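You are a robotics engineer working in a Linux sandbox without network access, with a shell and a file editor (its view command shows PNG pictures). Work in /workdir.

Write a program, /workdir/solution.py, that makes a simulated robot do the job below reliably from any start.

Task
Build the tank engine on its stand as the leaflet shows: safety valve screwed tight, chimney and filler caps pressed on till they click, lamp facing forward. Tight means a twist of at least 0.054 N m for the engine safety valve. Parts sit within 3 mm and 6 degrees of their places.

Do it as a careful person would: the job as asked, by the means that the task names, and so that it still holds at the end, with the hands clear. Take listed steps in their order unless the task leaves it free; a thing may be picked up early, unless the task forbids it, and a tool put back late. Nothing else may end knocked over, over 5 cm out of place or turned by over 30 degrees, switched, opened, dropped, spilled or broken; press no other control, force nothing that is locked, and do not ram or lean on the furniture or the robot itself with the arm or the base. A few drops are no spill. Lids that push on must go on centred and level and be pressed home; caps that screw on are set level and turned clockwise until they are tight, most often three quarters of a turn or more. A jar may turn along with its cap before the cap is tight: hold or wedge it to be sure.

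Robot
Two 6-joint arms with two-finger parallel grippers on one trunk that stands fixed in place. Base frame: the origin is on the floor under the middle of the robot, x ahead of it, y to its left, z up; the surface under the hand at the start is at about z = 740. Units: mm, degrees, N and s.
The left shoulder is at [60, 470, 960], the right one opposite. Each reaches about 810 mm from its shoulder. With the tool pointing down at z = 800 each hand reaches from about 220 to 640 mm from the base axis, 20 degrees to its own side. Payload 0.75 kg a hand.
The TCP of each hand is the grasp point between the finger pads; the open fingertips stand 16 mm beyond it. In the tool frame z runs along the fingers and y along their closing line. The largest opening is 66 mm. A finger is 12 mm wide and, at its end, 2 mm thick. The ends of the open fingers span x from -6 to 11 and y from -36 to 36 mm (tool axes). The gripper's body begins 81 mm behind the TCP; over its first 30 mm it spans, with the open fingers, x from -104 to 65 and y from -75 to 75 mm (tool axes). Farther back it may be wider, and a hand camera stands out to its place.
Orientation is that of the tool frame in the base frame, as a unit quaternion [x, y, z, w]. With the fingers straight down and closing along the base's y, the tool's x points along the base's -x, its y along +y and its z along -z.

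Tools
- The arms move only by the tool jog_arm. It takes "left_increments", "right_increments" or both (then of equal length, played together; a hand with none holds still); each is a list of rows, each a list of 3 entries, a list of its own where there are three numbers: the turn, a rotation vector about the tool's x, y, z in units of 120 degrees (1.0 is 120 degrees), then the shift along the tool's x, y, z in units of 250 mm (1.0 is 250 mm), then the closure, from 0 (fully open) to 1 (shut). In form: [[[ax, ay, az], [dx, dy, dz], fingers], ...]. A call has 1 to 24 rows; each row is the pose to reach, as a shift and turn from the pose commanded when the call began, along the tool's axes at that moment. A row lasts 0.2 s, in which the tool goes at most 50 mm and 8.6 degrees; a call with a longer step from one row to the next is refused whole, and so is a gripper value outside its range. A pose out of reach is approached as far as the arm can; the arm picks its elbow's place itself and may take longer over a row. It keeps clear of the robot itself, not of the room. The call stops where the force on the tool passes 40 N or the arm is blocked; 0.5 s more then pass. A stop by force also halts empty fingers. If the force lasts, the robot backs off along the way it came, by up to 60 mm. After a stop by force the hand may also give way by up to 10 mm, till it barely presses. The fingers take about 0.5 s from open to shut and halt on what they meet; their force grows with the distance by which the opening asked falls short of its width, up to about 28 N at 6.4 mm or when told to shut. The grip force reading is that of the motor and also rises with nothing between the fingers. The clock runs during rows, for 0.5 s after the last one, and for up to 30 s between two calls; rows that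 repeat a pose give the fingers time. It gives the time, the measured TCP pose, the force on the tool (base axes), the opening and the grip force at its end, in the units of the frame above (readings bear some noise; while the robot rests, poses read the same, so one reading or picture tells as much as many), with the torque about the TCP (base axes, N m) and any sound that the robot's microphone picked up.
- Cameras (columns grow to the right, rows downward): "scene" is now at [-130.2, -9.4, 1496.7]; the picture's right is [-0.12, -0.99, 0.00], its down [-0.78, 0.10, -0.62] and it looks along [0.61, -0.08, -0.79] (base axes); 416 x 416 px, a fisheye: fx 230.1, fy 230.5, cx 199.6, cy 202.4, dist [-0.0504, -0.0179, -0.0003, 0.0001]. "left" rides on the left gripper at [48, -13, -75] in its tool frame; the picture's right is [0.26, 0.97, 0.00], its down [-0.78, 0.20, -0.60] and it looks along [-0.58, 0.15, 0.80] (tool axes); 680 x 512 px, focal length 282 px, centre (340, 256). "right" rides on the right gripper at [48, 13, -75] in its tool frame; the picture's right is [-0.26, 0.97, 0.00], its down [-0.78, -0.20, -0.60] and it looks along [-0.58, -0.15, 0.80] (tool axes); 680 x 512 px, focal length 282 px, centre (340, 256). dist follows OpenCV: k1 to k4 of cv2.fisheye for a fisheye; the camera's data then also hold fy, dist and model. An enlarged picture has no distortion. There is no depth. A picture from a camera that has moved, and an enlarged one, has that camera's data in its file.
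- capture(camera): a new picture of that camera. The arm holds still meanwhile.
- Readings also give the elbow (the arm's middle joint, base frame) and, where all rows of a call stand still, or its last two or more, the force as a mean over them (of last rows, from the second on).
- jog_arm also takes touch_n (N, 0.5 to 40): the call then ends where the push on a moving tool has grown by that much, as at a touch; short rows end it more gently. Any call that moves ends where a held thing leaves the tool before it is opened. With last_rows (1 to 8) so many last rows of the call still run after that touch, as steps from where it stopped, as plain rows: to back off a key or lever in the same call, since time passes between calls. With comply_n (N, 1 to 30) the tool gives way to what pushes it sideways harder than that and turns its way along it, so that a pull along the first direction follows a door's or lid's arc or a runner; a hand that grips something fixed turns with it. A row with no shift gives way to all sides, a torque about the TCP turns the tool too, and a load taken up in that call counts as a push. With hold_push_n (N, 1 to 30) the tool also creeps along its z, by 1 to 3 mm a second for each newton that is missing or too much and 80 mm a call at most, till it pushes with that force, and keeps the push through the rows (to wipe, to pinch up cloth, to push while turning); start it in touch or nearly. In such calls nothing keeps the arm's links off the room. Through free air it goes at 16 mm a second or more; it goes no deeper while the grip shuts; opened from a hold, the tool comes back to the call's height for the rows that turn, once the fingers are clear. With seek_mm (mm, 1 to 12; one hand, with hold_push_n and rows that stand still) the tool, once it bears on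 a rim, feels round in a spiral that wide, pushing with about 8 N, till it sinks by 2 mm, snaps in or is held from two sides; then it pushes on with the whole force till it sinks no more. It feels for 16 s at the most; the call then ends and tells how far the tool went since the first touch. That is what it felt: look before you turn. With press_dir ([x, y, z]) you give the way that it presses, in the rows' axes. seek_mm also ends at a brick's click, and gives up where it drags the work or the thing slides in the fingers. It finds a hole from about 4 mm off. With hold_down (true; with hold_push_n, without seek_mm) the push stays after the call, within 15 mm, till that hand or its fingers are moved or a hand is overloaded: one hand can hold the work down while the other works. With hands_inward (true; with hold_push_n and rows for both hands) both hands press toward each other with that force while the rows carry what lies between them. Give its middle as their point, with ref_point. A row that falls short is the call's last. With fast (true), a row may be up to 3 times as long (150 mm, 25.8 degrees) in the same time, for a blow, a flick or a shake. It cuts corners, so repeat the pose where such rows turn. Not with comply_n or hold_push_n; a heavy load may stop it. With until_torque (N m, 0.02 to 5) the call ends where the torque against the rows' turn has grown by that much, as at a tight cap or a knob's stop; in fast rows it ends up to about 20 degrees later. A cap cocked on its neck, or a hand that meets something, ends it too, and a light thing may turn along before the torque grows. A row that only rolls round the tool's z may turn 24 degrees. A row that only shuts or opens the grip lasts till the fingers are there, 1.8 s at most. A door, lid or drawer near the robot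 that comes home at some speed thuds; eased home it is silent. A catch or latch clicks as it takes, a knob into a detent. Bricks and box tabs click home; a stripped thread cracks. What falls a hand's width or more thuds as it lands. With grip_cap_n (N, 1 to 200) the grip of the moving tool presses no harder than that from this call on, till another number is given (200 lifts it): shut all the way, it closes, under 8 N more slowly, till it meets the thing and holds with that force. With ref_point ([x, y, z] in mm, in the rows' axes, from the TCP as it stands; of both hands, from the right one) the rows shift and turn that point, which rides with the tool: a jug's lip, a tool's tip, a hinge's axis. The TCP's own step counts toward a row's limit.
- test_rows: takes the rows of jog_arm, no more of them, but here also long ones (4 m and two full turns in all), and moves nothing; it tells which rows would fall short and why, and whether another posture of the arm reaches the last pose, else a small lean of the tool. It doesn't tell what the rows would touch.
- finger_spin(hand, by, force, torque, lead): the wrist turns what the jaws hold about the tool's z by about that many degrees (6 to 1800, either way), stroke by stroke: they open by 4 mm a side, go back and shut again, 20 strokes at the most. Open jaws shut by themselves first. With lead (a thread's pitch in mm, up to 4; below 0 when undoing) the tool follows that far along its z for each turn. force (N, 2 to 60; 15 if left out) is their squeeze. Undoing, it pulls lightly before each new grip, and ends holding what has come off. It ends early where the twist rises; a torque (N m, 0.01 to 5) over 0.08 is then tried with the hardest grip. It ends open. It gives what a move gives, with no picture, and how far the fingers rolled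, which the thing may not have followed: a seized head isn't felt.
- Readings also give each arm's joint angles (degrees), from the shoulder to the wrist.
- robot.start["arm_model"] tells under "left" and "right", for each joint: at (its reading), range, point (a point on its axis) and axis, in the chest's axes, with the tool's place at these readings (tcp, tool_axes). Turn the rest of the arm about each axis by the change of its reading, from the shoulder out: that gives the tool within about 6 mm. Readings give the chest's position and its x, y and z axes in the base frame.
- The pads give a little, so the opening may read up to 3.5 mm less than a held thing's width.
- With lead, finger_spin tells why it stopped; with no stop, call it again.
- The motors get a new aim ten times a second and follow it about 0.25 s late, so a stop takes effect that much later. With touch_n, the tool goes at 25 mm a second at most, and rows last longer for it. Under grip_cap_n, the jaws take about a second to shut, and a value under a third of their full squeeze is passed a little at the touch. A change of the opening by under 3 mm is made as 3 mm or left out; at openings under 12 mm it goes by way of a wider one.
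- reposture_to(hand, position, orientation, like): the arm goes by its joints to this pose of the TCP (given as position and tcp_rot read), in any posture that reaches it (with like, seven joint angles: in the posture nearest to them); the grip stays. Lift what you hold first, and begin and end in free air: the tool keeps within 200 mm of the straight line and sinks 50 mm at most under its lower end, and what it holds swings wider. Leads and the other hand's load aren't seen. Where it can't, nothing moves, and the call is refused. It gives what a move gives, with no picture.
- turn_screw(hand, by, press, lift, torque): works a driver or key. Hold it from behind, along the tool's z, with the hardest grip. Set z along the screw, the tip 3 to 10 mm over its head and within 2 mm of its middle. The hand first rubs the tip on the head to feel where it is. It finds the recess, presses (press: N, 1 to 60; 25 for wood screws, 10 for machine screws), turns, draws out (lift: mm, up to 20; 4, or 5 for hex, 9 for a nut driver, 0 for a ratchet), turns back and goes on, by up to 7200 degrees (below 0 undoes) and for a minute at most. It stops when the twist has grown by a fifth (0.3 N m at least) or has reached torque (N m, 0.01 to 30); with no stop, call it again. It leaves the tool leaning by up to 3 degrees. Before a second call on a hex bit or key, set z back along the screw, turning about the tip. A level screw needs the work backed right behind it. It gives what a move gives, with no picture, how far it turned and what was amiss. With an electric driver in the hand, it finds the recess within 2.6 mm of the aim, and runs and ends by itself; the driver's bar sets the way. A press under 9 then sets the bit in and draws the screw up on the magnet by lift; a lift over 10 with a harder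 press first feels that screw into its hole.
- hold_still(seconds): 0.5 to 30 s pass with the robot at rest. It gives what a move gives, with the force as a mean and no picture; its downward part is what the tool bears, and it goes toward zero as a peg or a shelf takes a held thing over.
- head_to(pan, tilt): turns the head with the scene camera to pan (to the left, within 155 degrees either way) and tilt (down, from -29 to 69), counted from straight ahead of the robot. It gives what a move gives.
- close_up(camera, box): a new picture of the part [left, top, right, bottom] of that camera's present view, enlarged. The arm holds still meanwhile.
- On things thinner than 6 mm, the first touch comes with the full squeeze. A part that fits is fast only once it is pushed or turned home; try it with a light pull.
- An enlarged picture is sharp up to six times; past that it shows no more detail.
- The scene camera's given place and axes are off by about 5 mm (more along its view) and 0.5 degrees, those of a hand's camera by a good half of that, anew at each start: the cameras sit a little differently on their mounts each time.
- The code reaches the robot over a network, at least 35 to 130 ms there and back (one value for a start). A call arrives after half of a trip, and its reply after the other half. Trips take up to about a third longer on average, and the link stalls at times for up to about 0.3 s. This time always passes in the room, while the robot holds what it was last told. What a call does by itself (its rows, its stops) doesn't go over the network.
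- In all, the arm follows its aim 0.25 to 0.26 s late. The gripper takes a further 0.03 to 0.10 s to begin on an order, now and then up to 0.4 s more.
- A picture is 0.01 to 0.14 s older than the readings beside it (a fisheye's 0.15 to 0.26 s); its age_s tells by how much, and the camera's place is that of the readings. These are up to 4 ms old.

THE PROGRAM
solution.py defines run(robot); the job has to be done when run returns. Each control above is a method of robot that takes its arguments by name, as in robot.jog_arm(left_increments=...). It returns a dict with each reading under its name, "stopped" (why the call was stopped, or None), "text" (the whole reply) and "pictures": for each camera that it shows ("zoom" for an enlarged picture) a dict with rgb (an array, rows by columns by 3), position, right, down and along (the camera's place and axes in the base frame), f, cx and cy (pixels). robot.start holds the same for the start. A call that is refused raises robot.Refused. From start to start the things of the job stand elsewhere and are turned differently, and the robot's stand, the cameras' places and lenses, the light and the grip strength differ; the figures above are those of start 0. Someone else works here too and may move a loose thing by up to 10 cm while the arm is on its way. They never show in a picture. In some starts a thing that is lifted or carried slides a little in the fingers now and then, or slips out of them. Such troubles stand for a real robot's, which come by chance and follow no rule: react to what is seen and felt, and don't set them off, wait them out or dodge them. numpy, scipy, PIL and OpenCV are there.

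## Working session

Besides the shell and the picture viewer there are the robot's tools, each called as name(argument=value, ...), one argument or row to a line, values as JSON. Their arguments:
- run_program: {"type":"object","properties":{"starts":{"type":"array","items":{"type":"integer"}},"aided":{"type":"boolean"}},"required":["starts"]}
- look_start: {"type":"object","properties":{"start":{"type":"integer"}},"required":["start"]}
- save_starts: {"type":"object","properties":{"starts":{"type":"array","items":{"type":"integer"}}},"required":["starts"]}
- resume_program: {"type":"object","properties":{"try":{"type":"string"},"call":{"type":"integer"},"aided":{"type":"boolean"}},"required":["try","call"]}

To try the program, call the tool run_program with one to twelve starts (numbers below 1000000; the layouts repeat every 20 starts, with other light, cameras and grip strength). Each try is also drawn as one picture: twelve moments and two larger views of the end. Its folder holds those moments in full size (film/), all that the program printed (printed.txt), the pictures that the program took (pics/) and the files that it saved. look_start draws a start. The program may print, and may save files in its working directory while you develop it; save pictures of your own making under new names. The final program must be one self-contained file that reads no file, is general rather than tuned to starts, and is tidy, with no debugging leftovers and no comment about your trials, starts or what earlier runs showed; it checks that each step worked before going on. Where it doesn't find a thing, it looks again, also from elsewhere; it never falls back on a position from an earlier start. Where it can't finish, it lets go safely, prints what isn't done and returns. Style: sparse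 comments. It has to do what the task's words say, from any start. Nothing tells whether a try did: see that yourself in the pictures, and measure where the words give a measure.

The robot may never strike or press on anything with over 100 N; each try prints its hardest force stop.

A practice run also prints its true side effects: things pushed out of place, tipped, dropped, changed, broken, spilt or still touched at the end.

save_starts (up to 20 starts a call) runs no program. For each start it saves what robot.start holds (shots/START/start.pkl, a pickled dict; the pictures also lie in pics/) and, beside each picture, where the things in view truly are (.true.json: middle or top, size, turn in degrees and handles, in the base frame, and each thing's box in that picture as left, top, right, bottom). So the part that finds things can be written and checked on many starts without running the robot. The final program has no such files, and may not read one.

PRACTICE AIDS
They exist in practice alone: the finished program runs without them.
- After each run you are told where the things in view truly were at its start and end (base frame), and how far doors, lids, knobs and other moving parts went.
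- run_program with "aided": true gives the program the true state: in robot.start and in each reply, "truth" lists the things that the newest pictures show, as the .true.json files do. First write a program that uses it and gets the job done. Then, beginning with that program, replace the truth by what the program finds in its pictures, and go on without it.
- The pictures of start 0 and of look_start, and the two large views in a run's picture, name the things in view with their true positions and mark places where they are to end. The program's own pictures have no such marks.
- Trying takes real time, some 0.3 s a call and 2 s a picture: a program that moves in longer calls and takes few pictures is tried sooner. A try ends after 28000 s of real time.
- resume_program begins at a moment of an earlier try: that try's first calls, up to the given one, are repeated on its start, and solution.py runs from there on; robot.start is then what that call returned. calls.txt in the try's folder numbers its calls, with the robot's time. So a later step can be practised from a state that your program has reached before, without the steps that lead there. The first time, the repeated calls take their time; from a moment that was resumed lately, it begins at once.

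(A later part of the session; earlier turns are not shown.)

```bash
cd /workdir && cat src/a_base.py && cat src/b_shape.py
```

```text
"""Builds the model tank engine on its stand, in the order of its leaflet."""
import cv2
import numpy as np
from scipy.spatial import ConvexHull
from scipy.spatial.transform import Rotation

HANDS = ("left", "right")
UP = np.array([0.0, 0.0, 1.0])


# ---------------------------------------------------------------- frames

def rot(vector):
    """Rotation matrix (or a stack of them) of a rotation vector in degrees."""
    return Rotation.from_rotvec(np.array(vector, float), degrees=True).as_matrix()


def rotvec(matrix):
    return Rotation.from_matrix(matrix).as_rotvec(degrees=True)


def about(axis, angle):
    return rot(np.multiply.outer(angle, np.eye(3)["xyz".index(axis)]))


def frame(R=np.eye(3), p=(0, 0, 0)):
    R, p = np.asarray(R, float), np.asarray(p, float)
    T = np.zeros(np.broadcast_shapes(R.shape[:-2], p.shape[:-1]) + (4, 4))
    T[..., :3, :3], T[..., :3, 3], T[..., 3, 3] = R, p, 1
    return T


def shift(x, y=None, z=None):
    return frame(p=x if y is None else (x, y, z))


def inv(T):
    R = np.swapaxes(T[..., :3, :3], -1, -2)
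    return frame(R, -(R @ T[..., :3, 3:])[..., 0])


def apply(T, points):
    return np.asarray(points, float) @ T[:3, :3].T + T[:3, 3]


def unit(v):
    return v / np.maximum(np.linalg.norm(v, axis=-1, keepdims=True), 1e-12)


def norm(v):
    return np.linalg.norm(v, axis=-1)


def angle(a, b):
    return np.degrees(np.arccos(np.clip(np.sum(unit(a) * unit(b), -1), -1, 1)))


def swing(a, b):
    """The smallest rotation that takes direction a to b."""
    axis = np.cross(a, b)
    if norm(axis) < 1e-9:
        axis = np.cross(a, np.eye(3)[np.argmin(np.abs(a))])
    return rot(unit(axis) * angle(a, b))


def turned(T, R, point):
    return frame(R, point - R @ point) @ T


def heading(T):
    return np.degrees(np.arctan2(T[1, 0], T[0, 0]))


# ---------------------------------------------------------------- arm kinematics

SHOULDER = {"left": np.array([60, 470, 960.1]), "right": np.array([60, -470, 960.1])}
MIRROR = {"left": np.array([-1, 1, 1, -1, 1, -1]), "right": np.ones(6)}
ELBOW_OFFSET, LINK, WRIST = 59.5, 300.0, 199.7
UPPER_ARM = np.hypot(ELBOW_OFFSET, LINK)
BEND = np.degrees(np.arctan2(ELBOW_OFFSET, LINK))
Q_LOW = np.array([-120, -60, 38, -115, 14, -170])
Q_HIGH = np.array([120, 66, 160, 115, 121, 170])
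DOWN = np.diag([-1.0, 1.0, -1.0])


def chain(hand, q):
    """Tool pose, joint axes and points on them."""
    q = np.asarray(q, float)
    R = np.broadcast_to(np.eye(3), q.shape[:-1] + (3, 3))
    p = np.broadcast_to(SHOULDER[hand], q.shape[:-1] + (3,))
    links = {1: (ELBOW_OFFSET, 0, LINK), 2: (0, 0, LINK), 5: (0, 0, WRIST)}
    axes, points = [], []
    for j, axis in enumerate("zyyzyz"):
        axes.append(R[..., "xyz".index(axis)])
        points.append(p)
        R = R @ about(axis, q[..., j])
        p = p + R @ np.array(links.get(j, (0, 0, 0)), float)
    return frame(R, p), np.stack(axes, -2), np.stack(points, -2)


def forward(hand, q):
    return chain(hand, q)[0]


def jacobian(hand, q):
    """Shift (mm) and turn (degrees) of the tool for a degree of each joint."""
    T, axes, points = chain(hand, q)
    return np.vstack([np.radians(np.cross(axes, T[:3, 3] - points)).T, axes.T])


def joints_for(hand, T):
    """Joint angles for a tool pose, elbow up; out of reach the elbow is straight."""
    w = T[..., :3, 3] - WRIST * T[..., :3, 2] - SHOULDER[hand]
    q1 = np.degrees(np.arctan2(w[..., 1], w[..., 0]))
    bend = np.arccos(np.clip((np.sum(w * w, -1) - UPPER_ARM ** 2 - LINK ** 2) / (2 * UPPER_ARM * LINK), -1, 1))
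    lean = np.arctan2(np.hypot(w[..., 0], w[..., 1]), w[..., 2])
    q2 = np.degrees(lean - np.arctan2(LINK * np.sin(bend), UPPER_ARM + LINK * np.cos(bend))) - BEND
    q3 = np.degrees(bend) + BEND
    M = np.swapaxes(about("z", q1) @ about("y", q2 + q3), -1, -2) @ T[..., :3, :3]
    q4 = np.arctan2(M[..., 1, 2], M[..., 0, 2])
    q5 = np.arccos(np.clip(M[..., 2, 2], -1, 1))
    q6 = np.arctan2(M[..., 2, 1], -M[..., 2, 0])
    return np.stack([q1, q2, q3, np.degrees(q4), np.degrees(q5), np.degrees(q6)], -1)


def joint_room(q):
    """Degrees to the nearest end of the comfortable joint range."""
    return np.minimum(q - Q_LOW, Q_HIGH - q).min(-1)


def camera_mount(hand):
    side = 1 if hand == "right" else -1
    return frame(about("z", 15 * side) @ about("y", -36.65) @ about("z", 90), (48.2, 13.0 * side, -74.6 - 0.5 * side))
from a_base import *


# ---------------------------------------------------------------- shapes made of convex pieces

def box(x0, x1, y0, y1, z0, z1):
    return np.array([(x, y, z) for x in (x0, x1) for y in (y0, y1) for z in (z0, z1)], float)


def lathe(profile, at=(0, 0, 0), axis="z", sides=28):
    """Corners of a body of revolution; the profile lists (radius, place along the axis)."""
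    a = 2 * np.pi * np.arange(sides) / sides
    grow = 1 + (np.pi / sides) ** 2 / 6 if sides > 8 else 1
    p = np.array([(grow * r * np.cos(t), grow * r * np.sin(t), h) for r, h in profile for t in (a if r else [0])])
    return np.roll(p, {"z": 0, "x": 1, "y": 2}[axis], 1) + at


def prism(outline, lo, hi, axis="y"):
    """Corners of an outline drawn out along an axis."""
    return np.array([np.insert(np.array(p, float), "xyz".index(axis), h) for p in outline for h in (lo, hi)])


class Shape:
    """A union of convex pieces, each given by its corners and its paint."""

    def __init__(self, pieces, bevel=0.0):
        self.corners = np.vstack([corners for corners, _ in pieces])
        self.paints = np.array([paint for _, paint in pieces])
        self.planes, self.balls, self.triangles = [], [], []
        ends, sides, owner, first = [], [], [], 0
        for k, (corners, _) in enumerate(pieces):
            hull = ConvexHull(corners)
            normals = hull.equations[:, :3]
            self.planes.append(np.unique(hull.equations.round(5) + 0.0, axis=0))
            middle = (corners.min(0) + corners.max(0)) / 2
            self.balls.append(np.r_[middle, norm(corners - middle).max()])
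            self.triangles.append((corners[hull.simplices], normals))
            for c in range(3):
                other = hull.neighbors[:, c]
                keep = (other > np.arange(len(other))) & (np.sum(normals * normals[other], 1) < 0.99999)
                ends.append(np.delete(hull.simplices[keep], c, 1) + first)
                sides.append(np.stack([normals[keep], normals[other[keep]]], 1))
                owner.append(np.full(keep.sum(), k))
            first += len(corners)
        self.balls = np.array(self.balls)
        self.low, self.high = self.corners.min(0), self.corners.max(0)
        self.middle = (self.low + self.high) / 2
        self.radius = norm(self.corners - self.middle).max()
        ends, sides, owner = np.vstack(ends), np.vstack(sides), np.concatenate(owner)
        count = np.ceil(norm(self.corners[ends[:, 0]] - self.corners[ends[:, 1]]) / 12).astype(int)
        edge = np.repeat(np.arange(len(ends)), count)
        nth = np.arange(len(edge)) - np.repeat(np.cumsum(count) - count, count)
        self.ends, self.sides, self.owner = ends[edge], sides[edge], owner[edge]
        self.span = np.stack([nth, nth + 1], 1) / count[edge, None]
        self.sharp = np.sum(self.sides[:, 0] * self.sides[:, 1], 1) < 0.86
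        a, b = self.corners[self.ends[:, 0]], self.corners[self.ends[:, 1]]
        self.segments = a[:, None] + (b - a)[:, None] * self.span[:, :, None]
        self.inset = -bevel * self.sides.sum(1) * (self.sharp & (norm(b - a) > 6))[:, None]
        self._skins = {}

    def depth(self, points, within=1e3):
        """Distance of points from the shape, below 0 inside; never too large."""
        out = np.full(len(points), float(within))
        for planes, ball in zip(self.planes, self.balls):
            near = np.flatnonzero(np.sum((points - ball[:3]) ** 2, 1) < (ball[3] + within) ** 2)
            if len(near):
                out[near] = np.minimum(out[near], (planes[:, :3] @ points[near].T + planes[:, 3:]).max(0))
        return out

    def cast(self, eye, points):
        """How far along the rays from eye to points (1 at the point) the shape is met, and which piece."""
        rays = points - eye
        hit, piece = np.full(len(points), np.inf), np.full(len(points), -1)
        to = self.balls[:, :3] - eye
        along = to @ unit(rays).T
        near = np.sum(to * to, 1)[:, None] - np.maximum(along, 0) ** 2 < self.balls[:, 3:] ** 2
        for k in np.flatnonzero(near.any(1)):
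            i = np.flatnonzero(near[k])
            planes = self.planes[k]
            rate = planes[:, :3] @ rays[i].T
            t = -(planes[:, :3] @ eye + planes[:, 3])[:, None] / np.where(np.abs(rate) < 1e-9, 1e-9, rate)
            enter = np.where(rate <= -1e-9, t, 0).max(0)
            good = (enter < np.where(rate > -1e-9, t, np.inf).min(0)) & (enter < hit[i])
            hit[i[good]], piece[i[good]] = enter[good], k
        return hit, piece

    def skin(self, count):
        """About so many even points of the outside, with their normals, pieces and the area of each."""
        if count not in self._skins:
            corners = np.vstack([t for t, _ in self.triangles])
            normals = np.vstack([n for _, n in self.triangles])
            piece = np.concatenate([np.full(len(n), k) for k, (_, n) in enumerate(self.triangles)])
            area = np.cumsum(norm(np.cross(corners[:, 1] - corners[:, 0], corners[:, 2] - corners[:, 0])) / 2)
            k = np.arange(count) + 0.5
            i = np.searchsorted(area, k / count * area[-1])
            u = (k[:, None] * [0.7548777, 0.5698403]) % 1
            u = np.where(u.sum(1, keepdims=True) > 1, 1 - u, u)
            p = corners[i, 0] + np.einsum("nk,nkj->nj", u, corners[i, 1:] - corners[i, :1])
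            out = self.depth(p + 0.05 * normals[i], 1) > 0
            self._skins[count] = p[out], normals[i][out], piece[i][out], area[-1] / count
        return self._skins[count]


class Body:
    def __init__(self, kind, shape, T):
        self.kind, self.shape, self.T = kind, shape, T

    @property
    def middle(self):
        return apply(self.T, self.shape.middle)

    def at(self, T):
        return Body(self.kind, self.shape, T)


def first_hit(eye, points, bodies):
    hit = np.full(len(points), np.inf)
    rays = unit(points - eye)
    for body in bodies:
        to = body.middle - eye
        i = np.flatnonzero(to @ to - np.maximum(rays @ to, 0) ** 2 < body.shape.radius ** 2)
        if len(i):
            back = inv(body.T)
            hit[i] = np.minimum(hit[i], body.shape.cast(apply(back, eye), apply(back, points[i]))[0])
    return hit


def in_sight(eye, points, bodies, slack=0.4):
    return first_hit(eye, points, bodies) > 1 - slack / norm(points - eye)
```

```bash
cd /workdir && cat dev/exp.py dev/sheet.py dev/view0.py solution.py
```

```text
import sys,pickle,time,json
sys.path.insert(0,'/workdir/src')
from a_base import *
np.set_printoptions(linewidth=200,suppress=True,precision=2)
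class X:
    def __init__(s,robot):
        s.robot=robot; s.r=robot.start; s.cmd={h:s.pose(h) for h in HANDS}; s.g={'left':0.,'right':0.}; s.log=[]
    def pose(s,h): return frame(Rotation.from_quat(s.r[h+'_tcp_rot']).as_matrix(),s.r[h+'_position'])
    def q(s,h): return np.array(s.r[h+'_joint angles'])[[0,1,3,4,5,6]]*MIRROR[h]
    def play(s,h,Ts,**kw):
        for i in range(0,len(Ts),14):
            rel=inv(s.cmd[h])@np.array(Ts[i:i+14])
            rows=[[(rotvec(D[:3,:3])/120).tolist(),(D[:3,3]/250).tolist(),s.g[h]] for D in rel]
            s.r=s.robot.jog_arm(**{h+'_increments':rows},**kw); s.cmd[h]=Ts[i:i+14][-1]
            if s.r['stopped'] or 'out of reach' in s.r['text']: print('STOP',s.r['stopped'],s.r['text'][-500:])
        return s.r
    def moveq(s,h,q,hold=2,zmin=865,**kw):
        q0=joints_for(h,s.cmd[h]); t=np.linspace(0,1,1000)[:,None]
        Ts=forward(h,q0+(q-q0)*t); Ts[:,2,3]=np.maximum(Ts[:,2,3],min(zmin,Ts[0,2,3],Ts[-1,2,3]))
        D=inv(Ts[:-1])@Ts[1:]; c=np.r_[0,np.cumsum(np.maximum(norm(D[:,:3,3])/42,norm(rotvec(D[:,:3,:3]))/7.8))]
        n=int(c[-1])+1; idx=np.minimum(np.searchsorted(c,np.arange(1,n+1)*c[-1]/n-1e-9),999)
        return s.play(h,list(Ts[idx])+[Ts[-1]]*hold,**kw)
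    def move(s,h,T,**kw): return s.moveq(h,joints_for(h,T),**kw)
    def line(s,h,T,v=20,hold=1,**kw):
        D=inv(s.cmd[h])@T; r=rotvec(D[:3,:3]); n=int(max(norm(D[:3,3])/v,norm(r)/7))+1
        return s.play(h,[s.cmd[h]@frame(rot(r*k/n),D[:3,3]*k/n) for k in range(1,n+1)]+[T]*hold,**kw)
    def grip(s,h,width,n=3,**kw):
        s.g[h]=float(np.clip(1-width/66,0,1)); return s.play(h,[s.cmd[h]]*n,**kw)
    def hold(s,t): s.r=s.robot.hold_still(seconds=t)
    def snap(s,h,tag='',box=None):
        r=s.robot.capture(camera=h) if box is None else s.robot.close_up(camera=h,box=[int(b) for b in box])
        pic=r['pictures'][h if box is None else 'zoom']
        s.log.append(dict(tag=tag,h=h,pic=pic,r={k:v for k,v in s.r.items() if k not in('pictures','truth')},cmd=s.cmd.get(h),truth=r.get('truth'),box=box))
        return pic
    def save(s): pickle.dump(s.log,open('log.pkl','wb'))
def free(uv,h):
    u,v=uv[...,0],uv[...,1]
    if h=='left': u=680-u
    return (v>30)&(u>50)&(u<630)&((v<150)|((u>285)&(u<400+(v-150)*.3)&(v<440)))
def viewpose(h,p,az,el,q0,rng,dmin=130):
    d=np.array([np.cos(np.radians(az))*np.cos(np.radians(el)),np.sin(np.radians(az))*np.cos(np.radians(el)),np.sin(np.radians(el))])
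    n=4000; dist=rng.uniform(dmin,400,n); dd=unit(d+rng.normal(0,.1,(n,3))); c=p+dd*dist[:,None]
    R=about('z',rng.uniform(-180,180,n))@rot(rng.normal(0,18,(n,3))*[1,1,0])@DOWN
    M=camera_mount(h); T=frame(R,c-R@M[:3,3]); C=T@M
    x=np.einsum('nji,nj->ni',C[:,:3,:3],p-c); uv=x[:,:2]/x[:,2:]*281.8+[340,256]
    q=joints_for(h,T)
    ok=(x[:,2]>0)&free(uv,h)&(joint_room(q)>0)&(T[:,2,3]>868)&(c[:,2]>895)&(T[:,0,3]<650)&(c[:,0]<650)&(T[:,0,3]>220)&(R[:,2,2]<-.75)
    if not ok.any(): return None
    cost=dist/100+angle(dd,d)/8+np.abs(q-q0).max(1)/100; cost[~ok]=1e9
    i=cost.argmin(); return q[i]
def survey(x,h,targets,rng):
    jobs=[]
    for name,p,rad,dirs in targets:
        for az,el in dirs:
            q=viewpose(h,np.array(p,float),az,el,joints_for(h,x.cmd[h])*[1,1,1,1,1,0],rng,max(130,rad*2.5))
            if q is None: print('no view',name,az,el)
            else: jobs.append((q,name))
    while jobs:
        q0=joints_for(h,x.cmd[h]); i=np.argmin([np.abs((q-q0)*[2,2,1,1,1,1]).max() for q,n in jobs]); q,name=jobs.pop(i)
        x.moveq(h,q,hold=4); x.snap(h,'base'); C=x.pose(h)@camera_mount(h)
        for n,p,rad,dirs in targets:
            c=apply(inv(C),p); uv=c[:2]/c[2]*281.8+[340,256]
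            if n==name or (c[2]>0 and free(uv,h) and norm(c)<230 and rad<70):
                hh=np.clip((rad+norm(c)*.06)/c[2]*281.8*(norm(c)/c[2])**.5,43,256); hw=hh*680/512
                u=np.clip(uv[0],hw,680-hw); v=np.clip(uv[1],hh,512-hh)
                if hh<230: x.snap(h,n,[u-hw,v-hh,u+hw,v+hh])
import pickle,sys,cv2,numpy as np
def sheet(ims,out,cols=4,w=400,labels=None):
    o=[]
    for i,im in enumerate(ims):
        im=cv2.resize(im,(w,int(w*512/680)),interpolation=cv2.INTER_AREA).copy()
        if labels: cv2.putText(im,str(labels[i]),(3,16),0,.55,(255,255,0),2)
        o.append(im)
    while len(o)%cols: o.append(o[0]*0)
    cv2.imwrite(out,np.vstack([np.hstack(o[i:i+cols]) for i in range(0,len(o),cols)])[:,:,::-1])
def upright(pic):
    d=np.array([pic['right'][2],pic['down'][2]]); a=np.degrees(np.arctan2(d[0],-d[1]))
    return pic['rgb'][::-1,::-1] if abs(a)>90 else pic['rgb']
if __name__=='__main__':
    L=pickle.load(open(sys.argv[1],'rb')); tags=sys.argv[2].split(','); cols=int(sys.argv[3]); w=int(sys.argv[4])
    I=[i for t in tags for i,l in enumerate(L) if l['tag']==t or str(i)==t]
    sheet([upright(L[i]['pic']) for i in I],'v/a.png',cols,w,['%d %s'%(i,L[i]['tag']) for i in I])
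import sys,pickle
sys.path.insert(0,'/workdir/src')
from b_shape import *
np.set_printoptions(linewidth=200,suppress=True,precision=2)
def campose(pic): return frame(Rotation.from_matrix(np.array([pic[k] for k in('right','down','along')]).T).as_matrix(),pic['position'])
def ortho(pic,C,origin,ex,ey,xr,yr,s=6,grid=10):
    X,Y=np.meshgrid(np.arange(xr[0],xr[1],1/s),np.arange(yr[1],yr[0],-1/s))
    P=np.array(origin)+X[...,None]*np.array(ex)+Y[...,None]*np.array(ey); c=apply(inv(C),P)
    im=cv2.remap(pic['rgb'],np.float32(c[...,0]/c[...,2]*pic['f']+pic['cx']-.5),np.float32(c[...,1]/c[...,2]*pic['f']+pic['cy']-.5),cv2.INTER_CUBIC)
    im=(255*(im/255.)**.7).astype(np.uint8); o=im.copy()
    for x in np.arange(np.ceil(xr[0]/grid)*grid,xr[1],grid):
        u=int(round((x-xr[0])*s)); cv2.line(o,(u,0),(u,o.shape[0]),(0,255,255),1); cv2.putText(im,'%d'%x,(u+1,10),0,.35,(255,0,255),1)
    for y in np.arange(np.ceil(yr[0]/grid)*grid,yr[1],grid):
        v=int(round((yr[1]-y)*s)); cv2.line(o,(0,v),(o.shape[1],v),(0,255,255),1); cv2.putText(im,'%d'%y,(0,v-1),0,.35,(255,0,255),1)
    return cv2.addWeighted(im,.75,o,.25,0)
def save(im,f='v/a.png'): cv2.imwrite(f,im[:,:,::-1])
def stack(ims,axis=0):
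    m=max(i.shape[1-axis] for i in ims)
    return np.concatenate([np.pad(i,[(0,0 if axis==0 else m-i.shape[0]),(0,m-i.shape[1] if axis==0 else 0),(0,0)]) for i in ims],axis)
import sys; sys.path.insert(0,'/workdir/dev')
from exp import *
def run(robot):
    x=X(robot)
    T=frame(about('z',-90)@about('y',-28)@DOWN,[350,230,1010]); print(joints_for('left',T))
    x.move('left',T)
    for yaw in (0,90,180,-90,-45):
        x.move('right',frame(about('z',yaw)@DOWN,[370,-90,870]),hold=4)
        x.snap('left','y%d'%yaw); x.snap('left','z%d'%yaw,[200,130,480,420])
    x.move('right',frame(about('z',90)@about('y',-100)@DOWN,[370,-40,950]),hold=4)
    x.snap('left','under'); x.snap('left','zunder',[200,130,480,420])
    for w in (66,40,20,0):
        x.grip('right',w,4); print(x.r['right_width'],x.r['right_grip_force']); x.snap('right','w%d'%w); x.snap('left','zw%d'%w,[200,130,480,420])
    x.save()
```

View /workdir/start0/pics/000_scene.png

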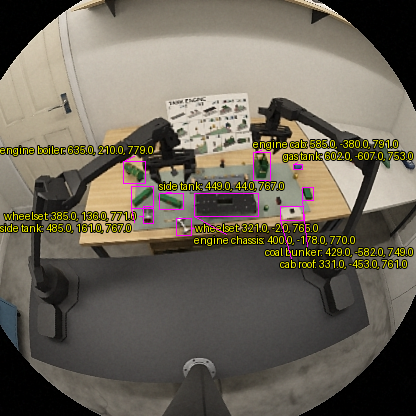

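View /workdir/v/l1.png

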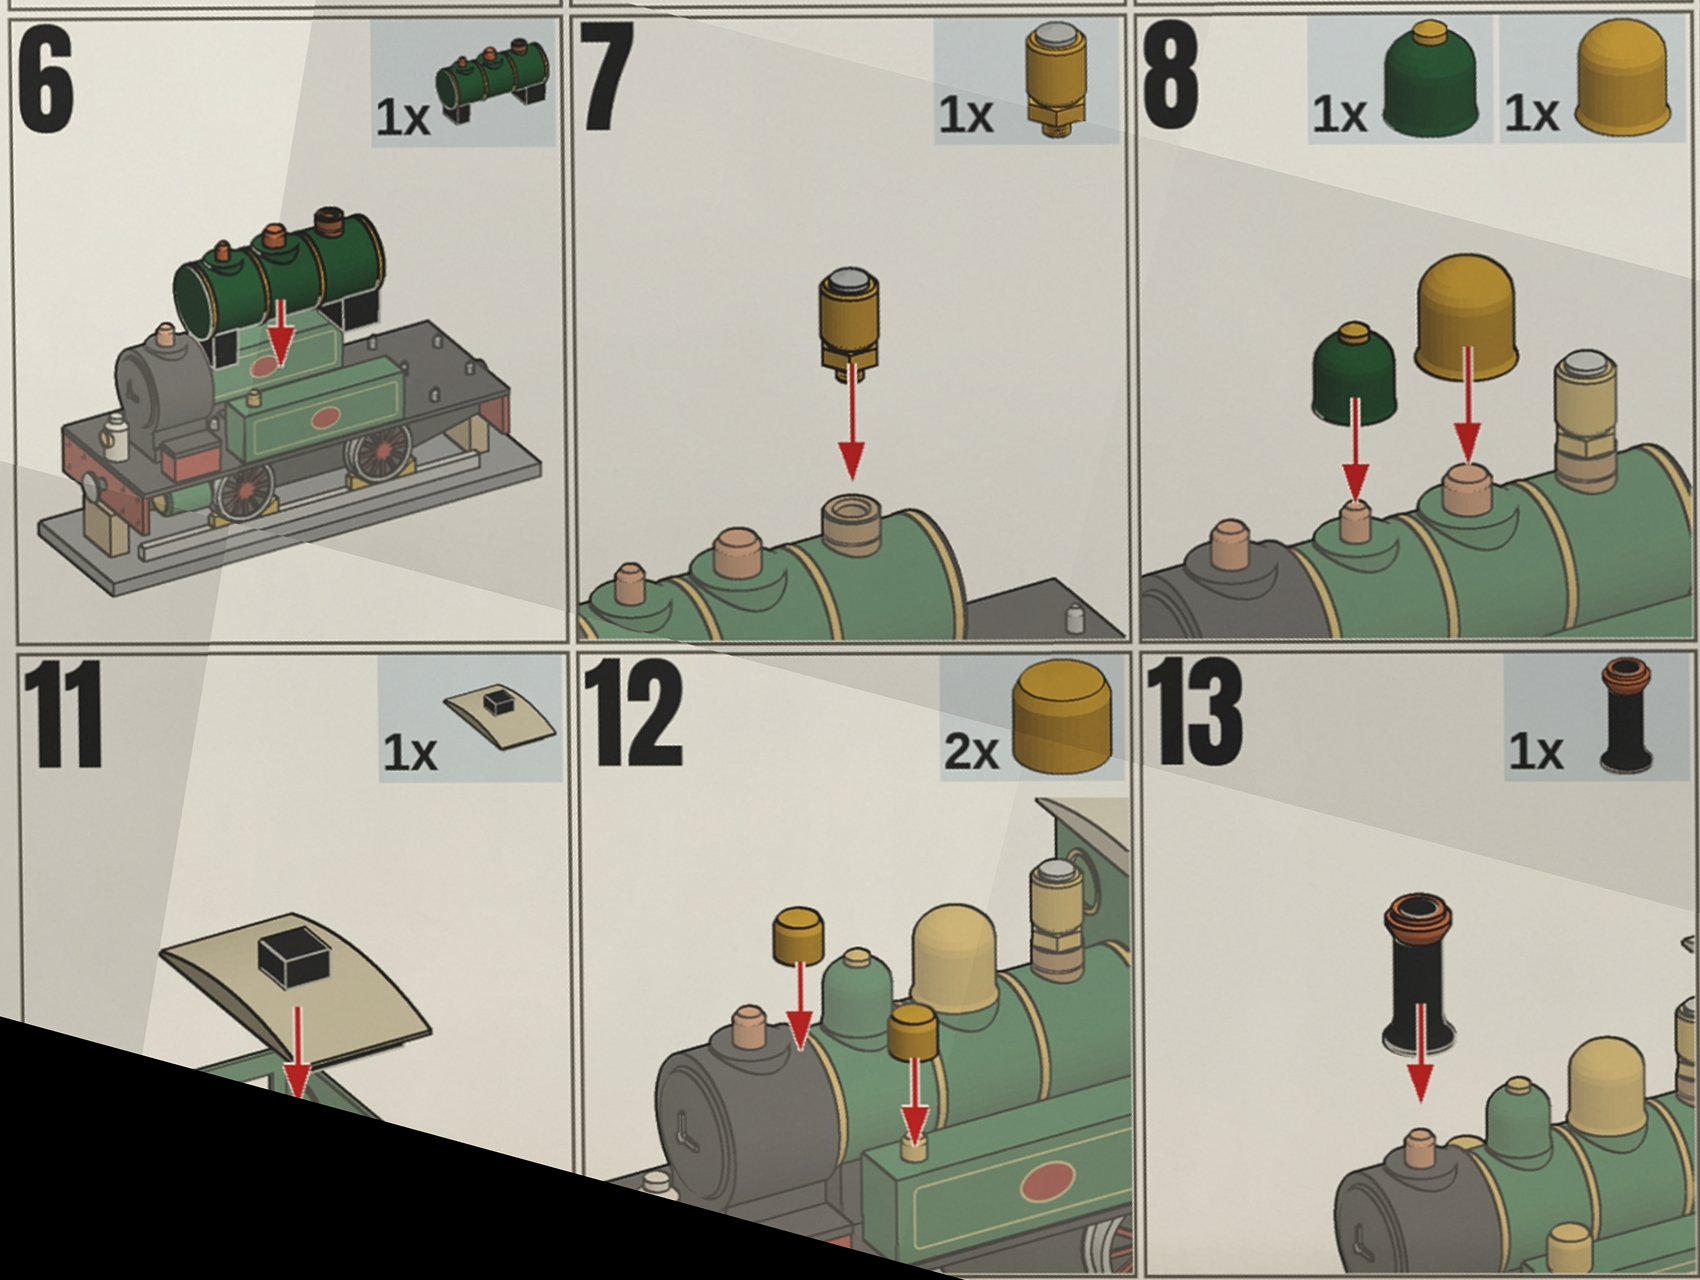

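View /workdir/v/l2.png

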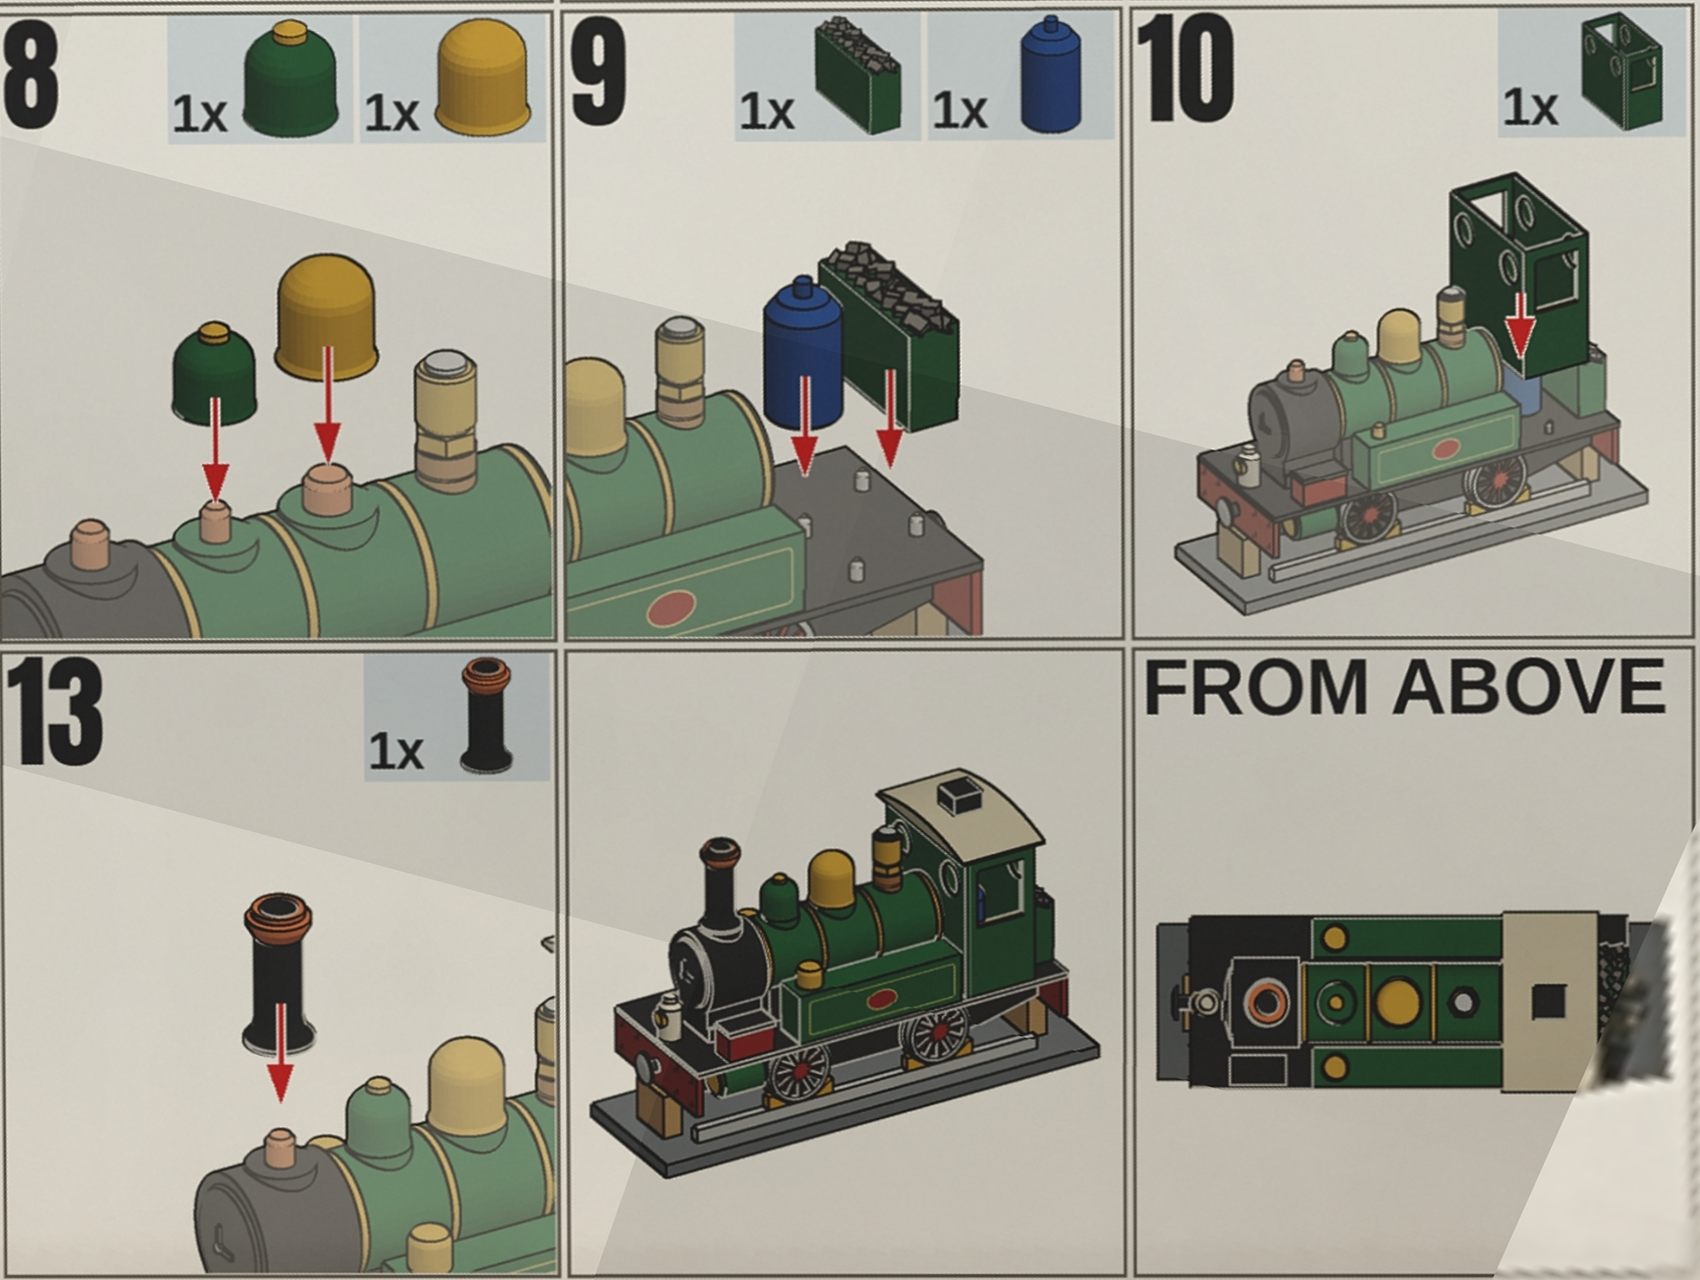

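View /workdir/v/l3.png

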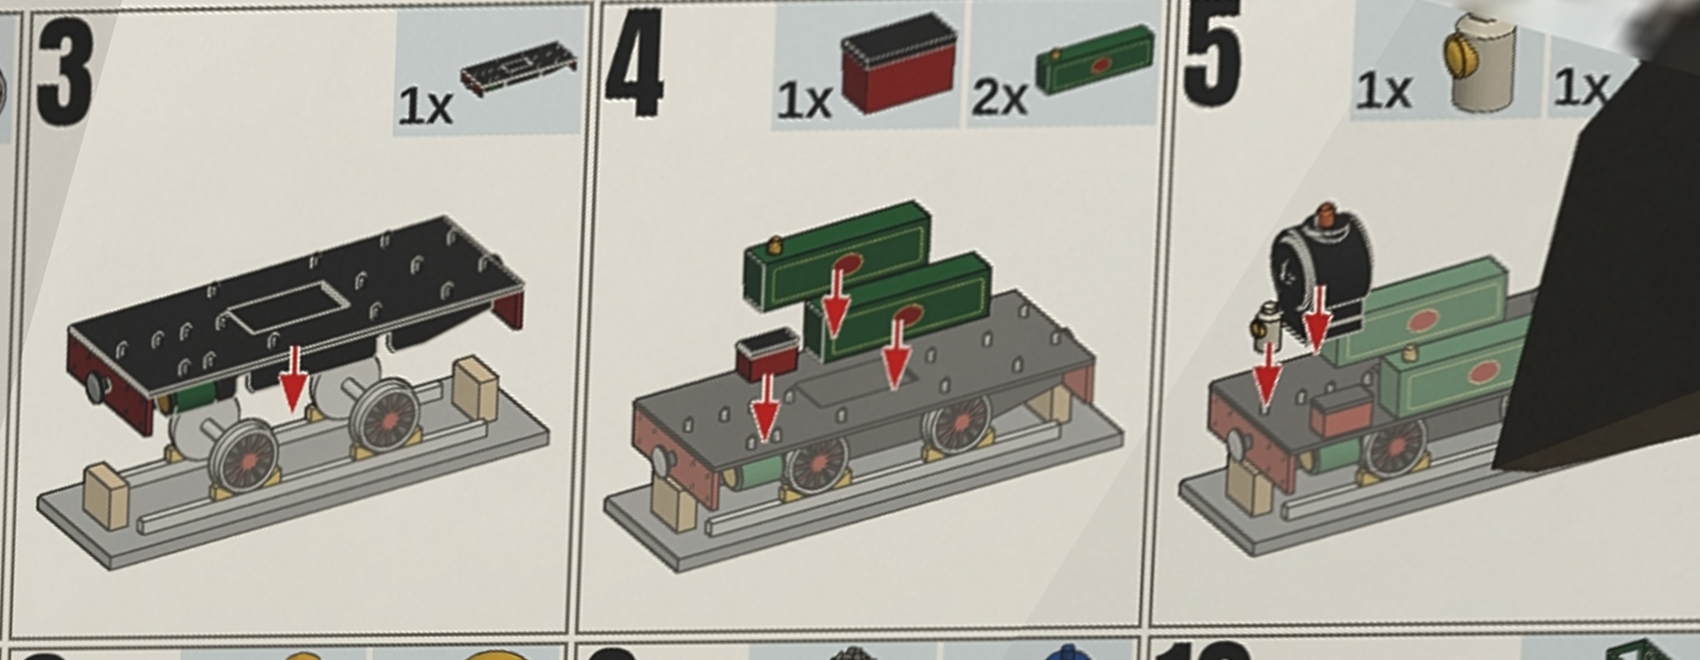

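```bash
cd /workdir && python3 dev/sheet.py runs/008_start0/log.pkl 9,14,18,24,33,86,97,105,29,31,60,88 3 660
```

```text
(no output)
```

View /workdir/v/a.png

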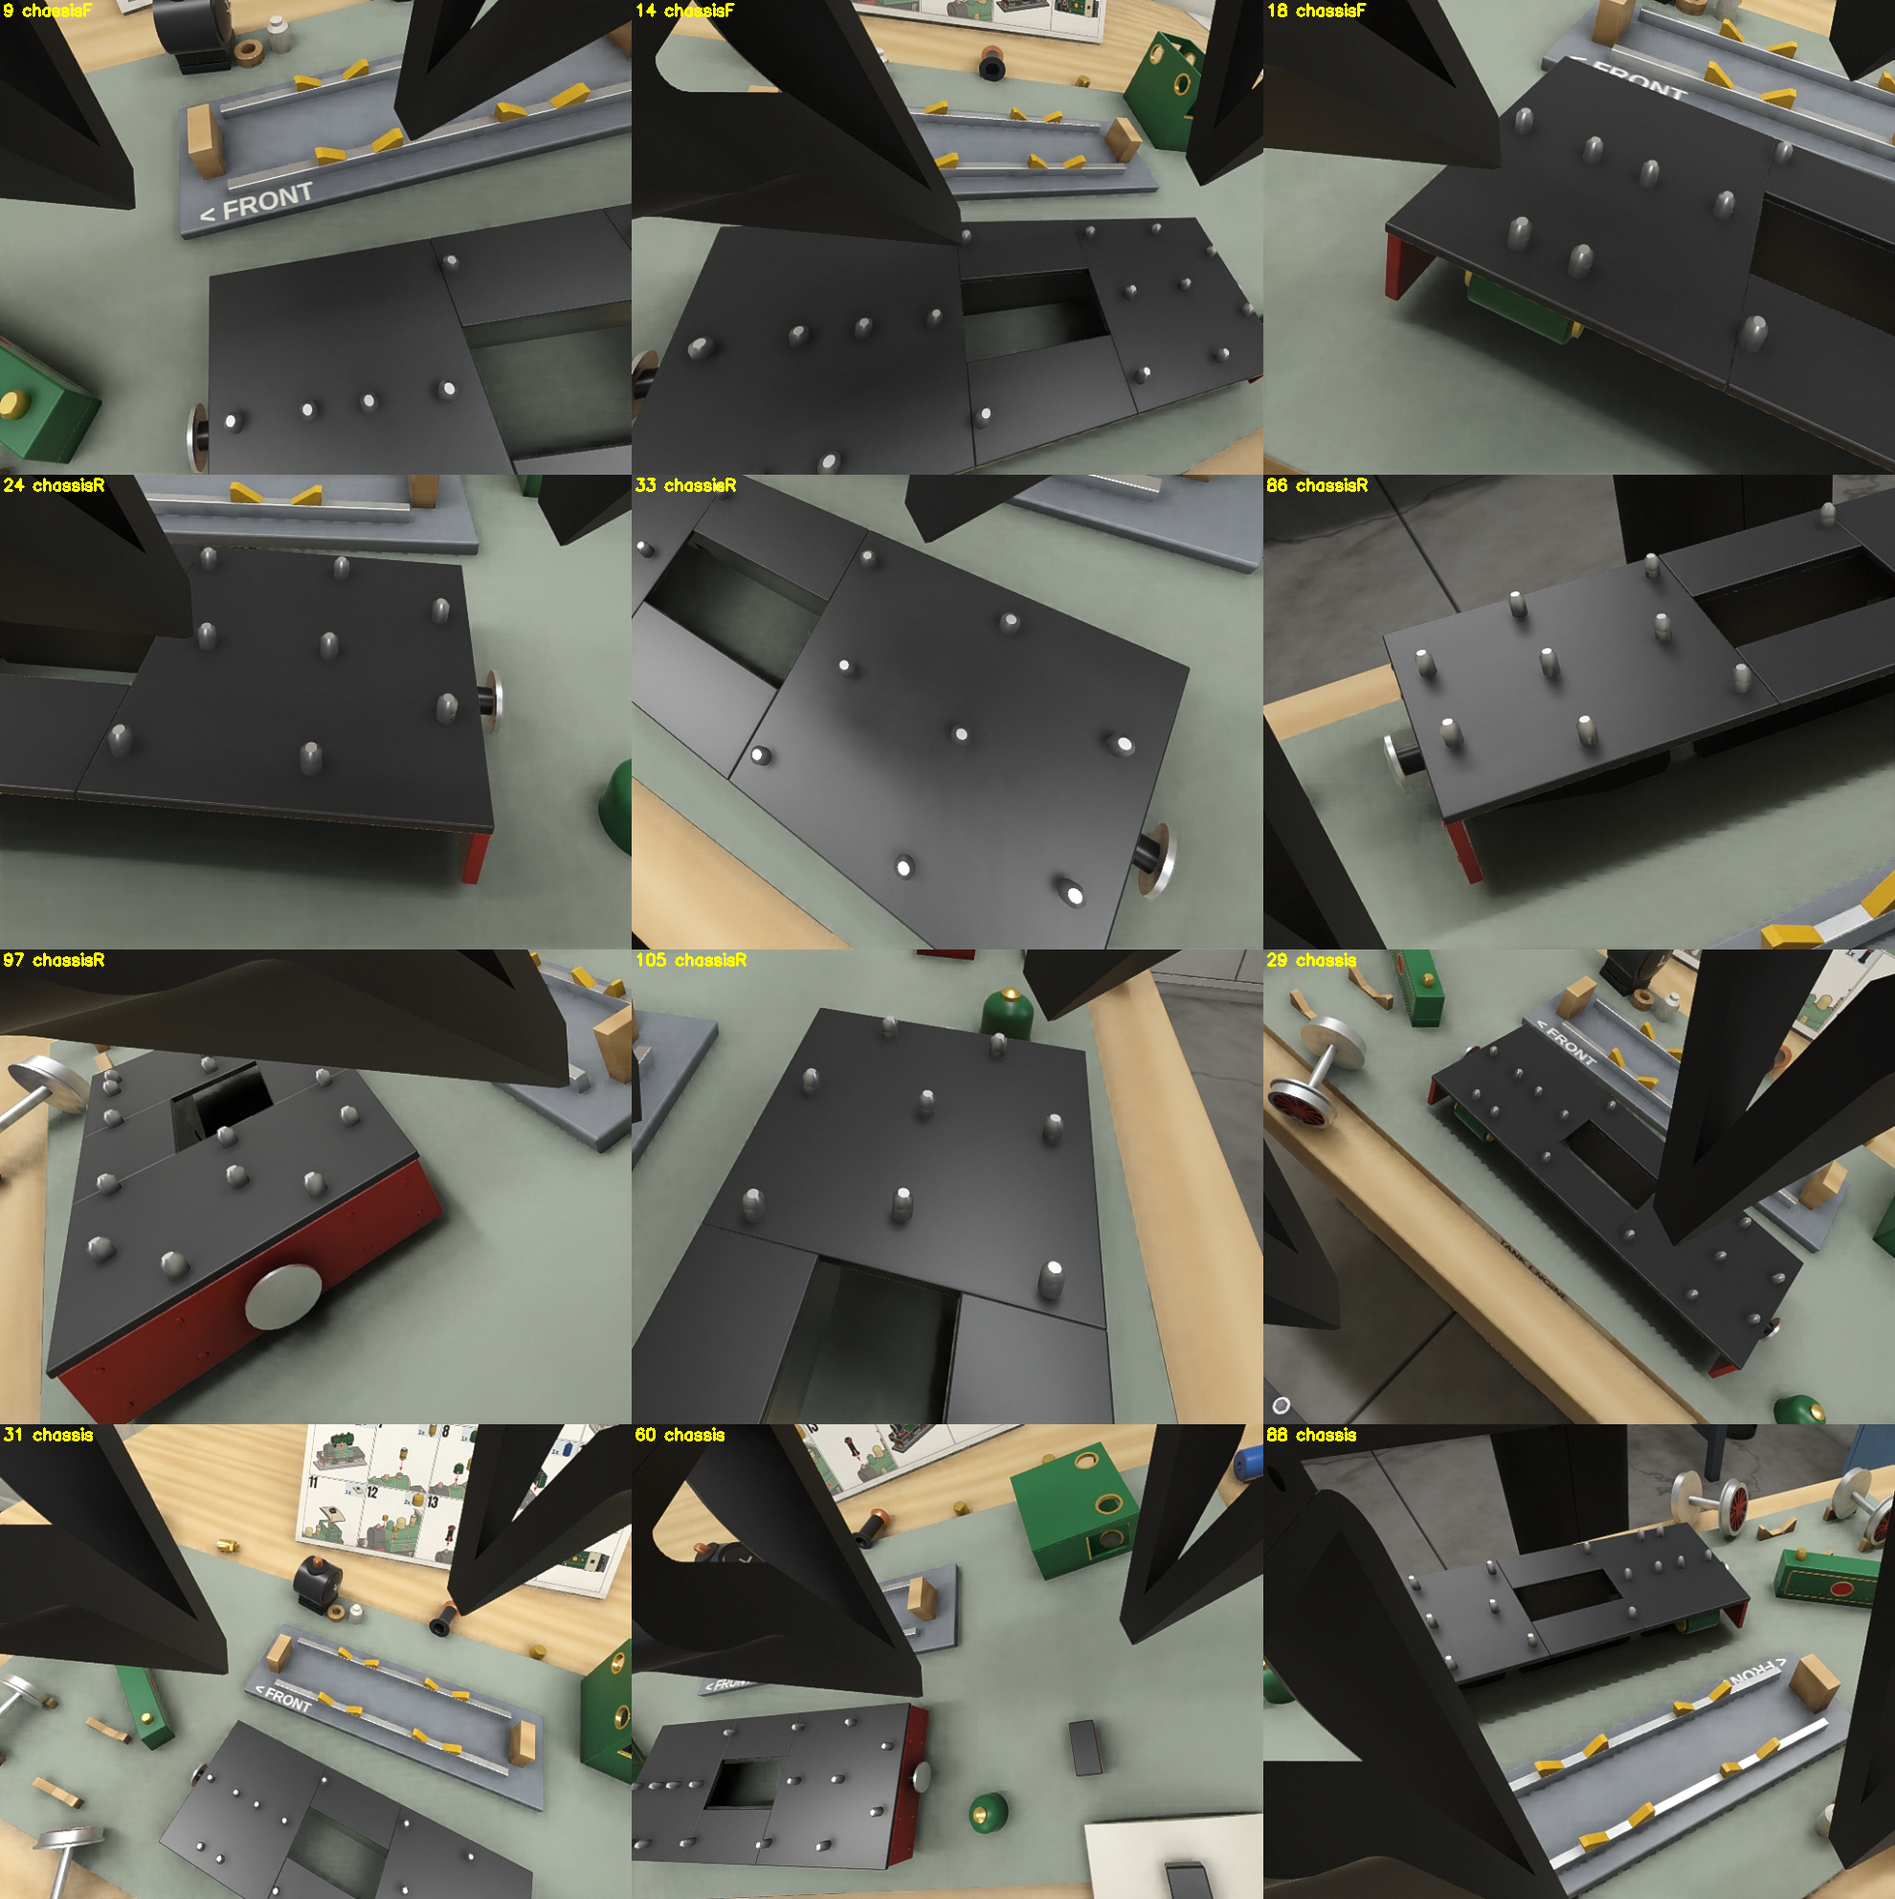

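```bash
cd /workdir && python3 dev/sheet.py runs/008_start0/log.pkl 1,15,99,102,111,2,25,37,57,108,4,56,62,92,95,103,6,35,50,68,71,110,7,38,58,106,64,72,53,66 5 390 && cp v/a.png v/b.png && python3 dev/sheet.py runs/008_start0/log.pkl 12,44,69,83,21,82,45,75,80,122,128,48,78,113,138,141,143,153,115,117,130,133,135,157,118,126,131,137,147,151 5 390
```

```text
(no output)
```

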